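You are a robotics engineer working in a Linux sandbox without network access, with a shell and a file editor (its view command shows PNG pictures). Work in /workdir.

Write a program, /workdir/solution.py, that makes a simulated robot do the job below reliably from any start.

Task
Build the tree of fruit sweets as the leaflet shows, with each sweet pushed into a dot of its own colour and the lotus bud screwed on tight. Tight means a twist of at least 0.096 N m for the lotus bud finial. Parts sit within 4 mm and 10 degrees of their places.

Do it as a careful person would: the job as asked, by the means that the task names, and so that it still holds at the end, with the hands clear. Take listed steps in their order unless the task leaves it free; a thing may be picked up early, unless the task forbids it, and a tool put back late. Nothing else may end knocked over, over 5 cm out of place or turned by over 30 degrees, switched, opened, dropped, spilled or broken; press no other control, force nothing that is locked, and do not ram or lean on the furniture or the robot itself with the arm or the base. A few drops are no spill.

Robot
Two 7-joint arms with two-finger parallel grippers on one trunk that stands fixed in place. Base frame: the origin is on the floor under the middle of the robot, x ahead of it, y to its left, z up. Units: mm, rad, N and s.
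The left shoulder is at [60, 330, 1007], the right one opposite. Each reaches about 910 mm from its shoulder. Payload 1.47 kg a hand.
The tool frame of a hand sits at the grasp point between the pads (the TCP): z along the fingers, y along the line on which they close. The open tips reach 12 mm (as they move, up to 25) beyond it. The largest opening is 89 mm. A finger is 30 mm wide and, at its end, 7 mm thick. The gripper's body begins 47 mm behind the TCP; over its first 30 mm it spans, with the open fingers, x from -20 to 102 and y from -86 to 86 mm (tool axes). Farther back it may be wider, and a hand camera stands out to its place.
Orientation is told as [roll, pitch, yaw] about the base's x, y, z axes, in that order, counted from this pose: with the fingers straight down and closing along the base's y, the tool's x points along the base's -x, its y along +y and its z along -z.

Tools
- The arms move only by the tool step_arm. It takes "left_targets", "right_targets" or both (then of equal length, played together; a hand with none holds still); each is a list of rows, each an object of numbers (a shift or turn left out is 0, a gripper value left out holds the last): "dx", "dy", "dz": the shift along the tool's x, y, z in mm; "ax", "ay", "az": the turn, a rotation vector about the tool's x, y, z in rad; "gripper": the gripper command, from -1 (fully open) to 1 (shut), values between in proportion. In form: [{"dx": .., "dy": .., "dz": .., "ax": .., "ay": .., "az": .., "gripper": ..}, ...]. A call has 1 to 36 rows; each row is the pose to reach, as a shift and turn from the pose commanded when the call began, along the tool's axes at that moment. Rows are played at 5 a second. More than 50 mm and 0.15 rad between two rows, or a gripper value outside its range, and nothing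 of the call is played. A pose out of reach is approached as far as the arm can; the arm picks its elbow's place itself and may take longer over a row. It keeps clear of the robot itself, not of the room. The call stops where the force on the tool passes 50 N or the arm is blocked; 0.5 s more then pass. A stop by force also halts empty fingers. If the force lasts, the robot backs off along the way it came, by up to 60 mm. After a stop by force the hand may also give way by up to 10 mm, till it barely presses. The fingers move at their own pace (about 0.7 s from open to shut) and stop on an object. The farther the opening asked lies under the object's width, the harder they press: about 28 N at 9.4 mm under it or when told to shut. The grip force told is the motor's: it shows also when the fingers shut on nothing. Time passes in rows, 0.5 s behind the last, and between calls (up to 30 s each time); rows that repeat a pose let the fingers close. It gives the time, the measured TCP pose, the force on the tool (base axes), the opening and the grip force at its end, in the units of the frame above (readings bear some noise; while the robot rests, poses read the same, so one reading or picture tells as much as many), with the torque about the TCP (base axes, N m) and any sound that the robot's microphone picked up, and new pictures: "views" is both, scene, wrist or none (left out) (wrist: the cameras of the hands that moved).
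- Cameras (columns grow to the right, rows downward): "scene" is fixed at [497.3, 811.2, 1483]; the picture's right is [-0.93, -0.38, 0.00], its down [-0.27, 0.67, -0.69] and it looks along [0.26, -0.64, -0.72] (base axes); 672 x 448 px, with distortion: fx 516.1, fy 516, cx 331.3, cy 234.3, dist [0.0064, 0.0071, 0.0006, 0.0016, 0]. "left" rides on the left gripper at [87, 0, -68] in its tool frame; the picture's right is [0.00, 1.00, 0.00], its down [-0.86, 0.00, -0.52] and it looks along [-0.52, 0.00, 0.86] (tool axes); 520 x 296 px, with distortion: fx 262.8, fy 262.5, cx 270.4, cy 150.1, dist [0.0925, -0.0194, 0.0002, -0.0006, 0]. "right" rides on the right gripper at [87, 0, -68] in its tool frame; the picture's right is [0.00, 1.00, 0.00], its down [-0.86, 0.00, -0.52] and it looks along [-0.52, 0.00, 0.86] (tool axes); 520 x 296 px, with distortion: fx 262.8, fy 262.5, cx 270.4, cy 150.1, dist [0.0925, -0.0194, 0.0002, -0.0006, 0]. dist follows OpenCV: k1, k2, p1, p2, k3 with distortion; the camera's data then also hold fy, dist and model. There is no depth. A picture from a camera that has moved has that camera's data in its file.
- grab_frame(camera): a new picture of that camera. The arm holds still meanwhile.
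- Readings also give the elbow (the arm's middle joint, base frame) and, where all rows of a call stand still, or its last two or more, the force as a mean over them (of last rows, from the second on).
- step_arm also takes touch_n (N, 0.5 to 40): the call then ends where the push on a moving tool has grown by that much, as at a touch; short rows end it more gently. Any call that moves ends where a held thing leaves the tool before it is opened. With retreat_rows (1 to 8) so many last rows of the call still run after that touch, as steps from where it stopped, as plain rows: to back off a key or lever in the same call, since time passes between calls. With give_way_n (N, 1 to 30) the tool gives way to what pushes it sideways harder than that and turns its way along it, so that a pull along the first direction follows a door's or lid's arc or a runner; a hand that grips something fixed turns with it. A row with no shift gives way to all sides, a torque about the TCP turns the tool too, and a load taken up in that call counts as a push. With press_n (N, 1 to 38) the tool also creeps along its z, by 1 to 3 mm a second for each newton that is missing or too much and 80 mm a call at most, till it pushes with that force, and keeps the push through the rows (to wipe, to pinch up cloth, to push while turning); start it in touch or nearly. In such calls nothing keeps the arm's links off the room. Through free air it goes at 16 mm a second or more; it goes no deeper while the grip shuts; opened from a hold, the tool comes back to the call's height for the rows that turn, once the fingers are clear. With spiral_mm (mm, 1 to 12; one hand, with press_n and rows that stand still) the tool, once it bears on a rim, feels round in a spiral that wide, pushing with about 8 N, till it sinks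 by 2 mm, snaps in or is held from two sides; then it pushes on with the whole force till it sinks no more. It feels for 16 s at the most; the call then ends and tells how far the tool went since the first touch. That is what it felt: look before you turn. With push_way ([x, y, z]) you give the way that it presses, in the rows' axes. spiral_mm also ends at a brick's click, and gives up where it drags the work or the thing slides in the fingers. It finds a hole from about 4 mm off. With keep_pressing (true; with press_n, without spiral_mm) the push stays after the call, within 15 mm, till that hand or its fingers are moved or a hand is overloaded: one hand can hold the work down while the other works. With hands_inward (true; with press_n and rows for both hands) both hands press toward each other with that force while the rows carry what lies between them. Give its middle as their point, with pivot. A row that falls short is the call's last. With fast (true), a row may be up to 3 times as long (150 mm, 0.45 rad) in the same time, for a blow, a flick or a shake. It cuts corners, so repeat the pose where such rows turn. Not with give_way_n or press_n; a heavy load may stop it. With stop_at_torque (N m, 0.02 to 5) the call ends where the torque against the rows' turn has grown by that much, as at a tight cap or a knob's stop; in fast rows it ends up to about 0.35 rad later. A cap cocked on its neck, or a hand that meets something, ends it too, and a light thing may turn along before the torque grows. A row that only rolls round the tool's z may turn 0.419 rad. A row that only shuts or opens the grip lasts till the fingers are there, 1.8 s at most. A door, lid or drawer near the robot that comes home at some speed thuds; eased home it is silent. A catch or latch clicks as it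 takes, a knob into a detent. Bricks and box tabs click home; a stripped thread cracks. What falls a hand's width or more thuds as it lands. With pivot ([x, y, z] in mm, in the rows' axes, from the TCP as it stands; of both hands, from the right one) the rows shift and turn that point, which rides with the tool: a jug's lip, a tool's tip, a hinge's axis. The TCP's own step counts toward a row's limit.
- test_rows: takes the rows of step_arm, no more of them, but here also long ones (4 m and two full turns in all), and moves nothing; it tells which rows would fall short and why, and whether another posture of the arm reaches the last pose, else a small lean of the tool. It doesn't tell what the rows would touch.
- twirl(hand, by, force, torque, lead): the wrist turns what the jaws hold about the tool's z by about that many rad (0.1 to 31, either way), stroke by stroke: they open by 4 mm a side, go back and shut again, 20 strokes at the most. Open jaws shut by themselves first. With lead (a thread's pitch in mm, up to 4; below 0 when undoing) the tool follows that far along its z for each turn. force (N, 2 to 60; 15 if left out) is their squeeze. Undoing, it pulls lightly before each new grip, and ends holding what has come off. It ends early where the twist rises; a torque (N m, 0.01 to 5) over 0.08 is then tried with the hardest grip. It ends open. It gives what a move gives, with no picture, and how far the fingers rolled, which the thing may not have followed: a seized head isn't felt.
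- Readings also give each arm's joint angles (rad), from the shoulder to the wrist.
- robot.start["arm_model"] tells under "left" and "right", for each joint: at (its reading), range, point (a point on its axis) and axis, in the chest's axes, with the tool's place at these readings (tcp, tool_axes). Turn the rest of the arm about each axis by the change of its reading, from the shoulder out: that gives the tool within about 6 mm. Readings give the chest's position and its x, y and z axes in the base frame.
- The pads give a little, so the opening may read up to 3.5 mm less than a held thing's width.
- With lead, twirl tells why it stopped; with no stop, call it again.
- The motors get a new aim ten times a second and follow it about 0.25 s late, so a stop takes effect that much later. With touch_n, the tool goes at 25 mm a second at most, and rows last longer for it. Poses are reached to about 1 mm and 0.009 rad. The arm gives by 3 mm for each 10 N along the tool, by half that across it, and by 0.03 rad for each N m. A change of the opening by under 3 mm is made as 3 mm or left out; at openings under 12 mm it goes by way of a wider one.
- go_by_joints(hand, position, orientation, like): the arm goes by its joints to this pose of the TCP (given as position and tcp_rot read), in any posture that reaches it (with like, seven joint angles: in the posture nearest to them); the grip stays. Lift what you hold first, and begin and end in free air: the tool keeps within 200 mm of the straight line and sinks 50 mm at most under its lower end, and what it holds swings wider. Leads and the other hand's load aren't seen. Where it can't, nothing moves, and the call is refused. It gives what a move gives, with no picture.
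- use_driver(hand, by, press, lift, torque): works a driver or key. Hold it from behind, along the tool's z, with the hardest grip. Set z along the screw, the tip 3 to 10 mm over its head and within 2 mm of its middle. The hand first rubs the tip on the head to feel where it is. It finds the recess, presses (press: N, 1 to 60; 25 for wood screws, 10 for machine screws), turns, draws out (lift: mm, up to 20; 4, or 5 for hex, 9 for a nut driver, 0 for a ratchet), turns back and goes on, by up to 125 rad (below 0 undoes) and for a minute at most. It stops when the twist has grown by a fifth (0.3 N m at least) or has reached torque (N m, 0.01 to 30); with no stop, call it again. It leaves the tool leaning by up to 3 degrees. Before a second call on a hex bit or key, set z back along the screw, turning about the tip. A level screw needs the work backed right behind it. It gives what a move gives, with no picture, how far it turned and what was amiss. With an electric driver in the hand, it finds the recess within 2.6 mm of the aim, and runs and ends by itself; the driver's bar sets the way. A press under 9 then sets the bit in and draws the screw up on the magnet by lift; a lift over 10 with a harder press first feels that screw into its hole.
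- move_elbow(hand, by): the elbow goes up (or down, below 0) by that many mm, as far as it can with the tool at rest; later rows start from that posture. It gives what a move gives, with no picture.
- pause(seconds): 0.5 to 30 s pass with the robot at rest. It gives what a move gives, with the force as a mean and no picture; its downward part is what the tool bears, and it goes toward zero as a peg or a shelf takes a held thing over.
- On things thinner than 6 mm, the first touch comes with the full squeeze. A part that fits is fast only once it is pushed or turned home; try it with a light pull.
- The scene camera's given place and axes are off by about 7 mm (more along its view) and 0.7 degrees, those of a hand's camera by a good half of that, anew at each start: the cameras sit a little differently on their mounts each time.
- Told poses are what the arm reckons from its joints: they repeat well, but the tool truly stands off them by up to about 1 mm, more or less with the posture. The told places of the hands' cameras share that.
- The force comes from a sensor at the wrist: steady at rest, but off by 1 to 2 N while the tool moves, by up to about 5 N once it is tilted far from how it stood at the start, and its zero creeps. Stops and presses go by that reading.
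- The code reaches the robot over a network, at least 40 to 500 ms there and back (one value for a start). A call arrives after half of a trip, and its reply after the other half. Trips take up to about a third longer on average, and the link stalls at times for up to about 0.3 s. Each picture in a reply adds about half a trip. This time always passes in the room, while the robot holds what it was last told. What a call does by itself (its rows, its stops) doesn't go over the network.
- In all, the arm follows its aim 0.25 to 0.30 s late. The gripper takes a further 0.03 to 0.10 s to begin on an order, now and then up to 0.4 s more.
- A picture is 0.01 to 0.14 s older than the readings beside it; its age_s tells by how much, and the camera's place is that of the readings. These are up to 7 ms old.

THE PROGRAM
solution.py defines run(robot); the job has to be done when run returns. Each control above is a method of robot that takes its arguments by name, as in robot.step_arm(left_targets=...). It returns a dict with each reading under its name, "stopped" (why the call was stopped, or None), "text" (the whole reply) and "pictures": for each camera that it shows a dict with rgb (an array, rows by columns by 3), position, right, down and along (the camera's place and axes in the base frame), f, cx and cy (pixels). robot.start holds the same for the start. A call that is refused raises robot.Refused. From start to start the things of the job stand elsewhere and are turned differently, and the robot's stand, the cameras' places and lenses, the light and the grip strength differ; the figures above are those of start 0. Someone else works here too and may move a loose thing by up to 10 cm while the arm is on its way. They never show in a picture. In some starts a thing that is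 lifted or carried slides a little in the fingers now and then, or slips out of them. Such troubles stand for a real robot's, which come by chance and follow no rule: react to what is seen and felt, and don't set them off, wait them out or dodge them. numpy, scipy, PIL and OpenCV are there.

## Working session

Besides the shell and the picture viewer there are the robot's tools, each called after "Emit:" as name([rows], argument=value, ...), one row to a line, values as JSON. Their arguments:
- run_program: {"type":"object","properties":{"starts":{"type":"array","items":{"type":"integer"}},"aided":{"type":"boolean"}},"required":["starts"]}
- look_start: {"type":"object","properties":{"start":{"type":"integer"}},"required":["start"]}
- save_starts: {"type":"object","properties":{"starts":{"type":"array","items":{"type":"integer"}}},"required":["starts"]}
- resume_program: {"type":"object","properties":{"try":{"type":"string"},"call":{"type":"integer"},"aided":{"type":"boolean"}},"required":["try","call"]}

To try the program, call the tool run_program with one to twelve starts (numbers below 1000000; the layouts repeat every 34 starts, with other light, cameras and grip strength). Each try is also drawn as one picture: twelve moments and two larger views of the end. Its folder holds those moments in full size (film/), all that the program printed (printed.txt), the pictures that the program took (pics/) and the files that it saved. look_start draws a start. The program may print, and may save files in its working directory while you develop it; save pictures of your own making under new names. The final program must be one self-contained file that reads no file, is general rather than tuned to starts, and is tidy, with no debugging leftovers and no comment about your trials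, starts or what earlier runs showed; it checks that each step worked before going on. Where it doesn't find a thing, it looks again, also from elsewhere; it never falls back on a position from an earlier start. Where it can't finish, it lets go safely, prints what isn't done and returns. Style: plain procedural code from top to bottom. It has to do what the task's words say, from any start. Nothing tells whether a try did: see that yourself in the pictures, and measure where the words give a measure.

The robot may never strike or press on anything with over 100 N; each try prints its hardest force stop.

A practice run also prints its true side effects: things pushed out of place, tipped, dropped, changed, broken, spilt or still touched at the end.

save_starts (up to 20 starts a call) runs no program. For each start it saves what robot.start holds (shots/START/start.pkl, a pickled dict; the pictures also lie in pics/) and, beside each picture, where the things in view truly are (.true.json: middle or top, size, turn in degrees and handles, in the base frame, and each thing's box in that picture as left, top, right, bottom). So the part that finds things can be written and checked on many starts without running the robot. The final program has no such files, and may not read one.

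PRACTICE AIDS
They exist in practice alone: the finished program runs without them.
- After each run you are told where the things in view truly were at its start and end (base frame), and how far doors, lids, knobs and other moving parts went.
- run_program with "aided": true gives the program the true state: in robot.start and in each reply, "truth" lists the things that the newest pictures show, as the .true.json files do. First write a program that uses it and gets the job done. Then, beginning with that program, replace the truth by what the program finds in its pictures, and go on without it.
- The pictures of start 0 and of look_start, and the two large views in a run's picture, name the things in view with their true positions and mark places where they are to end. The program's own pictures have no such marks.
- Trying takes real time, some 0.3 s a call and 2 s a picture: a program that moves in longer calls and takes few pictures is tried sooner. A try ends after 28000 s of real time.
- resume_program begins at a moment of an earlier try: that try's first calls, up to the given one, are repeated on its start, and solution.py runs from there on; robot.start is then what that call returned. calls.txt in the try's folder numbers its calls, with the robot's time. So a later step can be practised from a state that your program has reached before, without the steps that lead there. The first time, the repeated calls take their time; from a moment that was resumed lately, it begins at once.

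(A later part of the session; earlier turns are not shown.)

View /workdir/v/hand.png

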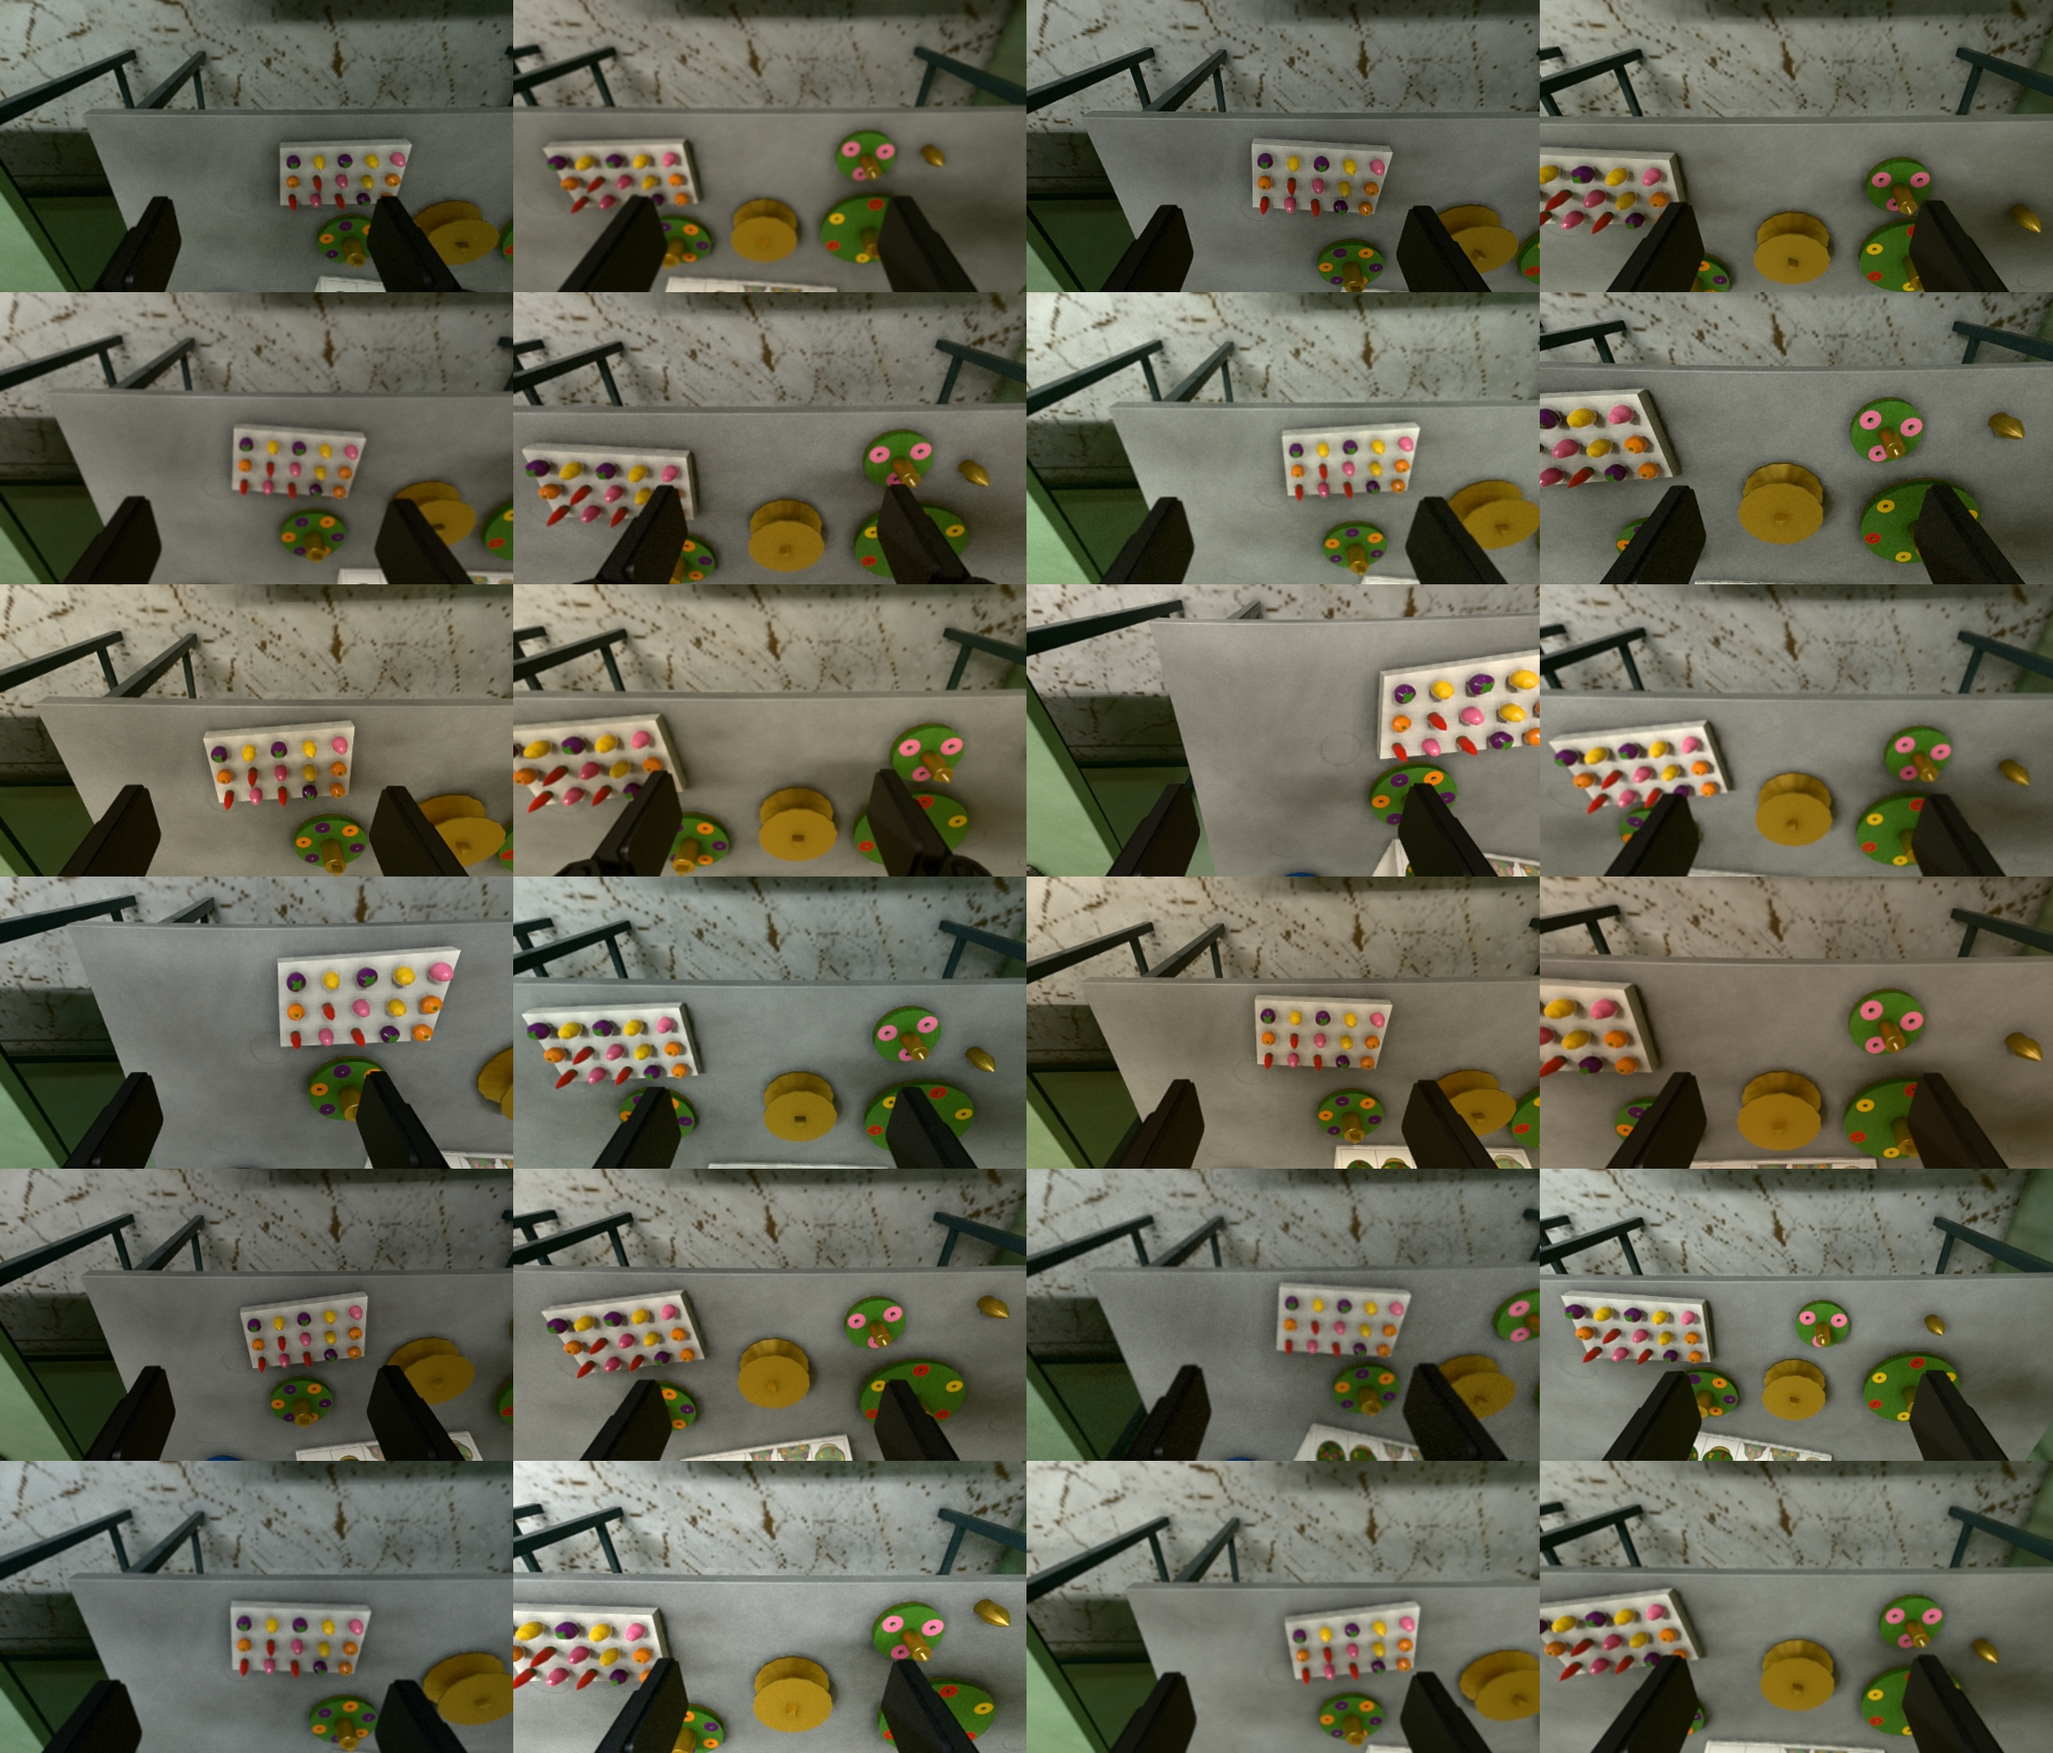

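```bash
cd /workdir; mkdir -p dev; cat > dev/base.py <<'EOF'
import numpy as np, cv2, pickle, os, time
from scipy.spatial.transform import Rotation as Rot
R0=np.diag([-1.,1,-1])
LOG=[]
def rot(yaw=0.,tilt=0.):
    return Rot.from_euler('z',yaw).as_matrix()@Rot.from_euler('y',-tilt).as_matrix()@R0
def pose(r,h):
    return np.array(r[h+'_position'],float),Rot.from_euler('xyz',r[h+'_tcp_rot']).as_matrix()@R0
class S: pass
def note(r,tag=''):
    S.last=r; LOG.append((tag,r)); return r
def rows_to(h,p,R,step=45.,turn=0.14,grip=None,n=None):
    p0,Ra=pose(S.last,h)
    d=Ra.T@(np.array(p,float)-p0); w=Rot.from_matrix(Ra.T@R).as_rotvec()
    n=n or max(1,int(np.ceil(max(np.linalg.norm(d)/step,np.linalg.norm(w)/turn))))
    rows=[]
    for i in range(1,n+1):
        a=d*i/n;b=w*i/n
        row=dict(dx=a[0],dy=a[1],dz=a[2],ax=b[0],ay=b[1],az=b[2])
        row={k:float(v) for k,v in row.items()}
        if grip is not None: row['gripper']=float(grip)
        rows.append(row)
    return rows
def go(robot,h,p,R,views='none',tag='',step=45.,grip=None,**kw):
    rows=rows_to(h,p,R,step=step,grip=grip)
    r=note(robot.step_arm(**{h+'_targets':rows},views=views,**kw),tag)
    q,Q=pose(r,h)
    print(tag,h,'to',np.round(p,1),'err',np.round(q-p,1),'rot',round(np.linalg.norm(Rot.from_matrix(Q.T@R).as_rotvec()),4),'F',r[h+'_force'],'w',r[h+'_gripper_width'],r[h+'_grasp_force'],r['stopped'],'t',r['time'])
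    return r
def dump():
    pickle.dump(LOG,open('log.pkl','wb'))
EOF
cat > dev/e1.py <<'EOF'
def run(robot):
    print(os.getcwd(),os.listdir('.'),os.path.exists('/workdir/dev/base.py'))
    note(robot.start)
    print([m for m in dir(robot) if not m.startswith('_')])
    print(robot.start.get('truth'))
    try:
        for p,t in [((779,398,765),0),((779,398,765),.2),((762,177,980),0),((762,177,980),.2),((808,-13,765),.8),((740,330,765),0),((770,330,765),0),((780,330,765),0)]:
            y=np.arctan2(p[1]-330,p[0]-60)
            r=robot.test_rows(left_targets=rows_to('left',p,rot(y,t),n=1)); print(p,t,r['text'])
        r=go(robot,'left',(700,150,1000),rot(0,.6),'both','leaflet')
        print(r['text']); print(list(r.keys()))
        go(robot,'left',(800,220,940),rot(0,.8),'wrist','leaflet')
        go(robot,'left',(800,120,940),rot(0,.8),'wrist','leaflet')
        go(robot,'left',(800,40,940),rot(0,.8),'wrist','leaflet')
        go(robot,'left',(750,177,830),rot(0,.2),'wrist','ped')
        go(robot,'left',(750,177,810),rot(0,.6),'wrist','ped')
        go(robot,'left',(740,300,860),rot(0,.2),'none')
        go(robot,'left',(770,398,830),rot(0,.2),'wrist','large')
        go(robot,'left',(770,398,815),rot(0,.7),'wrist','large')
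        go(robot,'left',(600,361,860),rot(0,.2),'none')
        go(robot,'left',(589,361,825),rot(0,0),'wrist','small')
        go(robot,'left',(589,361,820),rot(0,.6),'wrist','small')
        go(robot,'left',(589,470,830),rot(0,.6),'wrist','bud')
        go(robot,'left',(540,470,780),rot(0,.8),'wrist','bud')
        go(robot,'left',(500,400,900),rot(0,.2),'none')
        go(robot,'right',(640,-63,850),rot(0,0),'wrist','tray')
        go(robot,'right',(600,-63,815),rot(0,.6),'wrist','tray')
        go(robot,'right',(600,-63,860),rot(0,.6),'none')
        go(robot,'right',(790,-20,840),rot(0.3,.6),'wrist','medium')
    finally: dump()
EOF
cat dev/base.py dev/e1.py > solution.py
```

```text
(no output)
```

Emit:
run_program(starts=[0], aided=true)

```text
start 0: the program ran to its end; ended at 36 s after 27 calls; force stops 0; side effects: none; picture: runs/004_start0/film.png
truly, at the start (base frame, mm): gold pedestal middle [762.0, 177.0, 752.0], turned -78.0 degrees; large leaf tier middle [779.0, 398.0, 756.0], turned -90.0 degrees; mango sweet middle [623.0, -17.0, 751.0], turned -88.0 degrees; chilli sweet middle [668.0, -60.0, 754.0], turned -88.0 degrees; mango sweet middle [581.0, -107.0, 751.0], turned -88.0 degrees; chilli sweet middle [625.0, -105.0, 754.0], turned -88.0 degrees; mango sweet middle [579.0, -19.0, 751.0], turned -88.0 degrees; chilli sweet middle [671.0, -148.0, 754.0], turned -88.0 degrees; medium leaf tier middle [808.0, -13.0, 757.0], turned -101.0 degrees; orange sweet middle [622.0, 27.0, 746.0], turned -88.0 degrees; mangosteen sweet middle [667.0, -16.0, 747.0], turned -88.0 degrees; orange sweet middle [627.0, -149.0, 746.0], turned -88.0 degrees; mangosteen sweet middle [580.0, -63.0, 747.0], turned -88.0 degrees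; orange sweet middle [666.0, 28.0, 746.0], turned -88.0 degrees; mangosteen sweet middle [583.0, -151.0, 747.0], turned -88.0 degrees; small leaf tier middle [589.0, 361.0, 756.0], turned -95.0 degrees
truly, at the end (base frame, mm): gold pedestal middle [762.0, 177.0, 752.0], turned -78.0 degrees; large leaf tier middle [779.0, 398.0, 756.0], turned -90.0 degrees; chilli sweet middle [671.0, -148.0, 754.0], turned -88.0 degrees; medium leaf tier middle [808.0, -13.0, 757.0], turned -101.0 degrees; mangosteen sweet middle [667.0, -16.0, 747.0], turned -88.0 degrees; orange sweet middle [666.0, 28.0, 746.0], turned -88.0 degrees; small leaf tier middle [589.0, 361.0, 756.0], turned -95.0 degrees; rose apple sweet middle [669.0, -104.0, 749.0], turned -88.0 degrees; lotus bud finial middle [581.0, 472.0, 744.0], turned -60.0 degrees; drying block middle [624.0, -61.0, 731.0], turned -88.0 degrees; leaflet middle [1068.0, 134.0, 853.0], turned -97.0 degrees; utensil crock middle [1090.0, -310.0, 800.0], turned -90.0 degrees
t angles: [1.424, -0.529, -0.838, 2.103, -0.389, 1.422, -2.419]
right_elbow: [81.0, -451.9, 1278.0]
left joints allow a turn about the tool's z of: [0.524, -6.283]
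chest position: [0.3, -0.1, 1007.0]
chest axes: [[1.0, -0.0001, -0.0001], [0.0001, 1.0, 0.0], [0.0001, 0.0, 1.0]]
['stopped', 'text', 'time', 'left_position', 'left_tcp_rot', 'left_force', 'left_ft_torque', 'left_gripper_width', 'left_grasp_force', 'left_joint angles', 'left_elbow', 'right_position', 'right_tcp_rot', 'right_force', 'right_ft_torque', 'right_gripper_width', 'right_grasp_force', 'right_joint angles', 'right_elbow', "left joints allow a turn about the tool's z of", 'chest position', 'chest axes', 'truth', 'pictures']
leaflet left to [800 220 940] err [ 0.2  0.1 -0.7] rot 0.0025 F [0.1, 0.2, -0.3] w 88.7 0.2 None t 5.0
leaflet left to [800 120 940] err [0.1 1.4 0.2] rot 0.0041 F [-0.1, 0.1, -0.5] w 88.7 0.0 None t 7.2
leaflet left to [800  40 940] err [-0.2 -1.2  0. ] rot 0.0062 F [-0.5, 0.1, -0.3] w 88.7 0.1 None t 8.5
ped left to [750 177 830] err [-0.1 -1.3 -0.3] rot 0.0034 F [0.1, 0.1, 0.0] w 88.7 0.1 None t 11.3
ped left to [750 177 810] err [0.2 0.5 0.4] rot 0.002 F [0.3, 0.4, -0.3] w 88.7 0.1 None t 12.7
 left to [740 300 860] err [-0.2  0.5  0.4] rot 0.0039 F [0.1, 0.1, 0.0] w 88.7 0.1 None t 14.2
large left to [770 398 830] err [ 1.1  0.5 -0.2] rot 0.0022 F [0.0, 0.3, -0.2] w 88.7 0.1 None t 15.6
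large left to [770 398 815] err [-0.9 -1.2  0.4] rot 0.003 F [0.0, 0.6, -0.1] w 88.7 0.1 None t 17.2
 left to [600 361 860] err [-0.1  0.6 -0.8] rot 0.0063 F [-0.7, 0.2, 0.4] w 88.7 0.1 None t 18.8
small left to [589 361 825] err [0.2 0.2 0.7] rot 0.0035 F [0.2, 0.0, 0.1] w 88.7 0.1 None t 19.8
small left to [589 361 820] err [-0.1 -0.4 -0.5] rot 0.0077 F [0.0, 0.1, -0.4] w 88.7 0.0 None t 22.0
bud left to [589 470 830] err [0.  0.2 0.8] rot 0.0063 F [-0.1, -0.5, -0.2] w 88.7 0.0 None t 23.6
bud left to [540 470 780] err [0.  0.4 0.3] rot 0.0069 F [0.1, -0.1, -0.4] w 88.7 0.0 None t 25.3
 left to [500 400 900] err [ 0.  -1.2 -0.7] rot 0.0102 F [0.0, -0.3, -0.1] w 88.7 0.0 None t 28.2
tray right to [640 -63 850] err [ 0.2 -0.4  1.1] rot 0.0041 F [0.1, 0.1, 0.5] w 88.7 0.2 None t 30.4
tray right to [600 -63 815] err [-1.   1.4 -0.7] rot 0.0042 F [-0.3, 0.4, 0.0] w 88.7 0.0 None t 32.4
 right to [600 -63 860] err [ 0.6 -1.2  0.2] rot 0.0044 F [-0.3, 0.4, 0.4] w 88.7 0.1 None t 33.6
medium right to [790 -20 840] err [-0.1  1.   0.1] rot 0.0077 F [0.0, 0.0, -0.4] w 88.7 0.1 None t 35.5
```

```bash
cd /workdir; ls -R runs/004_start0 | head -80; head -c 7000 runs/004_start0/printed.txt; cat runs/004_start0/calls.txt | head -40
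```

```text
runs/004_start0:
calls.txt
film
film.png
log.pkl
pics
printed.txt
solution.py

runs/004_start0/film:
00_0s.png
01_3s.png
02_3s.png
03_9s.png
04_14s.png
05_20s.png
06_20s.png
07_25s.png
08_30s.png
09_35s.png
10_35s.png
11_36s.png

runs/004_start0/pics:
000_left.json
000_left.png
000_right.json
000_right.png
000_scene.json
000_scene.png
009_left.json
009_left.png
009_scene.json
009_scene.png
010_left.json
010_left.png
011_left.json
011_left.png
012_left.json
012_left.png
014_left.json
014_left.png
015_left.json
015_left.png
018_left.json
018_left.png
019_left.json
019_left.png
021_left.json
021_left.png
023_left.json
023_left.png
024_left.json
024_left.png
025_left.json
025_left.png
028_right.json
028_right.png
030_right.json
030_right.png
032_right.json
032_right.png
/workdir/runs/004_start0 ['.link', 'solution.py', 'printed.txt', 'pics'] True
['Refused', 'start']
[{'name': 'gold pedestal', 'centre': [762.0, 177.0, 752.0], 'size': [134.0, 134.0, 65.0], 'yaw': -78.0, 'tilt': 0, 'foot_top_z': [720.0, 785.0]}, {'name': 'large leaf tier', 'centre': [779.0, 398.0, 756.0], 'size': [200.0, 200.0, 73.0], 'yaw': -90.0, 'tilt': 0, 'foot_top_z': [720.0, 793.0]}, {'name': 'mango sweet', 'centre': [623.0, -17.0, 751.0], 'size': [22.0, 22.0, 47.0], 'yaw': -88.0, 'tilt': 0, 'foot_top_z': [728.0, 775.0]}, {'name': 'chilli sweet', 'centre': [668.0, -60.0, 754.0], 'size': [16.0, 16.0, 53.0], 'yaw': -88.0, 'tilt': 0, 'foot_top_z': [728.0, 781.0]}, {'name': 'mango sweet', 'centre': [581.0, -107.0, 751.0], 'size': [22.0, 22.0, 47.0], 'yaw': -88.0, 'tilt': 0, 'foot_top_z': [728.0, 775.0]}, {'name': 'chilli sweet', 'centre': [625.0, -105.0, 754.0], 'size': [16.0, 16.0, 53.0], 'yaw': -88.0, 'tilt': 0, 'foot_top_z': [728.0, 781.0]}, {'name': 'mango sweet', 'centre': [579.0, -19.0, 751.0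], 'size': [22.0, 22.0, 47.0], 'yaw': -88.0, 'tilt': 0, 'foot_top_z': [728.0, 775.0]}, {'name': 'chilli sweet', 'centre': [671.0, -148.0, 754.0], 'size': [16.0, 16.0, 53.0], 'yaw': -88.0, 'tilt': 0, 'foot_top_z': [728.0, 781.0]}, {'name': 'medium leaf tier', 'centre': [808.0, -13.0, 757.0], 'size': [140.0, 140.0, 73.0], 'yaw': -101.0, 'tilt': 0, 'foot_top_z': [720.0, 793.0]}, {'name': 'orange sweet', 'centre': [622.0, 27.0, 746.0], 'size': [24.0, 24.0, 37.0], 'yaw': -88.0, 'tilt': 0, 'foot_top_z': [728.0, 765.0]}, {'name': 'mangosteen sweet', 'centre': [667.0, -16.0, 747.0], 'size': [25.0, 25.0, 39.0], 'yaw': -88.0, 'tilt': 0, 'foot_top_z': [728.0, 767.0]}, {'name': 'orange sweet', 'centre': [627.0, -149.0, 746.0], 'size': [24.0, 24.0, 37.0], 'yaw': -88.0, 'tilt': 0, 'foot_top_z': [728.0, 765.0]}, {'name': 'mangosteen sweet', 'centre': [580.0, -63.0, 747.0], 'size': [25.0, 25.0, 39.0], 'yaw': -88.0, 'tilt': 0, 'foot_top_z': [728.0, 767.0]}, {'name': 'orange sweet', 'centre': [666.0, 28.0, 746.0], 'size': [24.0, 24.0, 37.0], 'yaw': -88.0, 'tilt': 0, 'foot_top_z': [728.0, 765.0]}, {'name': 'mangosteen sweet', 'centre': [583.0, -151.0, 747.0], 'size': [25.0, 25.0, 39.0], 'yaw': -88.0, 'tilt': 0, 'foot_top_z': [728.0, 767.0]}, {'name': 'small leaf tier', 'centre': [589.0, 361.0, 756.0], 'size': [100.0, 100.0, 72.0], 'yaw': -95.0, 'tilt': 0, 'foot_top_z': [720.0, 792.0]}]
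(779, 398, 765) 0 every row is in reach
(779, 398, 765) 0.2 every row is in reach
(762, 177, 980) 0 left hand would fall short: row 1 (row 1: joint 7 at its end (1 is at the shoulder); short by 35.0 mm and 0.017 rad; no clear posture reaches the last pose from here; it does with the tool turned by [0.279, -0.436, 0.0] rad about the base axes)
(762, 177, 980) 0.2 every row is in reach
(808, -13, 765) 0.8 every row is in reach
(740, 330, 765) 0 every row is in reach
(770, 330, 765) 0 every row is in reach
(780, 330, 765) 0 every row is in reach
leaflet left to [ 700  150 1000] err [-0.3  0.5  0.6] rot 0.0044 F [0.2, 0.2, 0.1] w 88.7 0.0 None t 3.2
time: 3.2
left_position: [699.7, 150.5, 1000.6]
left_tcp_rot: [0.005, -0.599, -0.004]
left_force: [0.2, 0.2, 0.1]
left_ft_torque: [-0.02, 0.03, -0.02]
left_gripper_width: 88.7
left_grasp_force: 0.0
left_joint angles: [0.583, 0.298, -0.309, 1.817, -0.195, 0.475, -2.681]
left_elbow: [180.9, 268.9, 1272.1]
right_position: [420.7, -193.6, 1051.4]
right_tcp_rot: [0.0, -0.002, -0.002]
right_force: [0.1, 0.1, 0.0]
right_ft_torque: [-0.01, 0.01, 0.0]
right_gripper_width: 88.7
right_grasp_force: 0.0
right_joint angles: [1.424, -0.529, -0.838, 2.103, -0.389, 1.422, -2.419]
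right_elbow: [81.0, -451.9, 1278.0]
left joints allow a turn about the tool's z of: [0.524, -6.283]
chest position: [0.3, -0.1, 1007.0]
chest axes: [[1.0, -0.0001, -0.0001], [0.0001, 1.0, 0.0], [0.0001, 0.0, 1.0]]
['stopped', 'text', 'time', 'left_position', 'left_tcp_rot', 'left_force', 'left_ft_torque', 'left_gripper_width', 'left_grasp_force', 'left_joint angles', 'left_elbow', 'right_position', 'right_tcp_rot', 'right_force', 'right_ft_torque', 'right_gripper_width', 'right_grasp_force', 'right_joint angles', 'right_elbow', "left joints allow a turn about the tool's z of", 'chest position', 'chest axes', 'truth', 'pictures']
leaflet left to [800 220 940] err [ 0.2  0.1 -0.7] rot 0.0025 F [0.1, 0.2, -0.3] w 88.7 0.2 None t 5.0
leaflet left to [800 120 940] err [0.1 1.4 0.2] rot 0.0041 F [-0.1, 0.1, -0.5] w 88.7 0.0 None t 7.2
leaflet left to [800  40 940] err [-0.2 -1.2  0. ] rot 0.0062 F [-0.5, 0.1, -0.3] w 88.7 0.1 None t 8.5
ped left to [750 177 830] err [-0.1 -1.3 -0.3] rot 0.0034 F [0.1, 0.1, 0.0] w 88.7 0.1 None t 11.3
ped left to [750 177 810] err [0.2 0.5 0.4] rot 0.002 F [0.3, 0.4, -0.3] w 88.7 0.1 None t 12.7
 left to [740 300 860] err [-0.2  0.5  0.4] rot 0.0039 F [0.1, 0.1, 0.0] w 88.7 0.1 None t 14.2
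large left to [770 398 830] err [ 1.1  0.5 -0.2] rot 0.0022 F [0.0, 0.3, -0.2] w 88.7 0.1 None t 15.6
large left to [770 398 815] err [-0.9 -1.2  0.4] rot 0.003 F [0.0, 0.6, -0.1] w 88.7 0.1 None t 17.2
 left to [600 361 860] err [-0.1  0.6 -0.8] rot 0.0063 F [-0.7, 0.2, 0.4] w 88.7 0.1 None t 18.8
small left to [589 361 825] err [0.2 0.2 0.7] rot 0.0035 F [0.2, 0.0, 0.1] w 88.7 0.1 None t 19.8
small left to [589 361 820] err [-0.1 -0.4 -0.5] rot 0.0077 F [0.0, 0.1, -0.4] w 88.7 0.0 None t 22.0
bud left to [589 470 830] err [0.  0.2 0.8] rot 0.0063 F [-0.1, -0.5, -0.2] w 88.7 0.0 None t 23.6
bud left to [540 470 780] err [0.  0.4 0.3] rot 0.0069 F [0.1, -0.1, -0.4] w 88.7 0.0 None t 25.3
 left to [500 400 900] err [ 0.  -1.2 -0.7] rot 0.0102 F [0.0, -0.3, -0.1] w 88.7 0.0 None t 28.2
tray right to [640 -63 850] err [ 0.2 -0.4  1.1] rot 0.0041 F [0.1, 0.1, 0.5] w 88.7 0.2 None t 30.4
tray right to [600 -63 815] err [-1.   1.4 -0.7] rot 0.0042 F [-0.3, 0.4, 0.0] w 88.7 0.0 None t 32.4
 right to [600 -63 860] err [ 0.6 -1.2  0.2] rot 0.0044 F [-0.3, 0.4, 0.4] w 88.7 0.1 None t 33.6
medium right to [790 -20 840] err [-0.1  1.   0.1] rot 0.0077 F [0.0, 0.0, -0.4] w 88.7 0.1 None t 35.5
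1 0.1 s test_rows
2 0.3 s test_rows
3 0.4 s test_rows
4 0.6 s test_rows
5 0.7 s test_rows
6 0.8 s test_rows
7 1.0 s test_rows
8 1.1 s test_rows
9 3.2 s step_arm
10 5.0 s step_arm
11 7.2 s step_arm
12 8.5 s step_arm
13 11.3 s step_arm
14 12.7 s step_arm
15 14.2 s step_arm
16 15.6 s step_arm
17 17.2 s step_arm
18 18.8 s step_arm
19 19.8 s step_arm
20 22.0 s step_arm
21 23.6 s step_arm
22 25.3 s step_arm
23 28.2 s step_arm
24 30.4 s step_arm
25 32.4 s step_arm
26 33.6 s step_arm
27 35.5 s step_arm
```

```bash
cd /workdir; cat > dev/mont.py <<'EOF'
import sys
from PIL import Image, ImageDraw
# usage: mont.py out scale cols files...
out,scale,cols=sys.argv[1],float(sys.argv[2]),int(sys.argv[3]); fs=sys.argv[4:]
ims=[Image.open(f).convert('RGB') for f in fs]
w=int(max(i.width for i in ims)*scale);h=int(max(i.height for i in ims)*scale)
W=Image.new('RGB',(w*cols,h*((len(ims)+cols-1)//cols)))
for k,(i,f) in enumerate(zip(ims,fs)):
    i=i.resize((int(i.width*scale),int(i.height*scale)),Image.BICUBIC)
    ImageDraw.Draw(i).text((3,3),f.split('/')[-1],fill=(255,255,0))
    W.paste(i,((k%cols)*w,(k//cols)*h))
W.save(out)
EOF
P=runs/004_start0/pics
python3 -c "
from PIL import Image
W=Image.new('RGB',(1560,888*2))
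for k,f in enumerate(['010','012']): W.paste(Image.open('$P/'+f+'_left.png').rotate(180).resize((1560,888),Image.BICUBIC),(0,888*k))
W.save('v/a.png')"
python3 dev/mont.py v/b.png 1.9 2 $P/0{14,15,18,19,21,23}_left.png;python3 dev/mont.py v/c.png 1.9 2 $P/0{24,25}_left.png $P/0{28,30,32}_right.png
```

```text
(no output)
```

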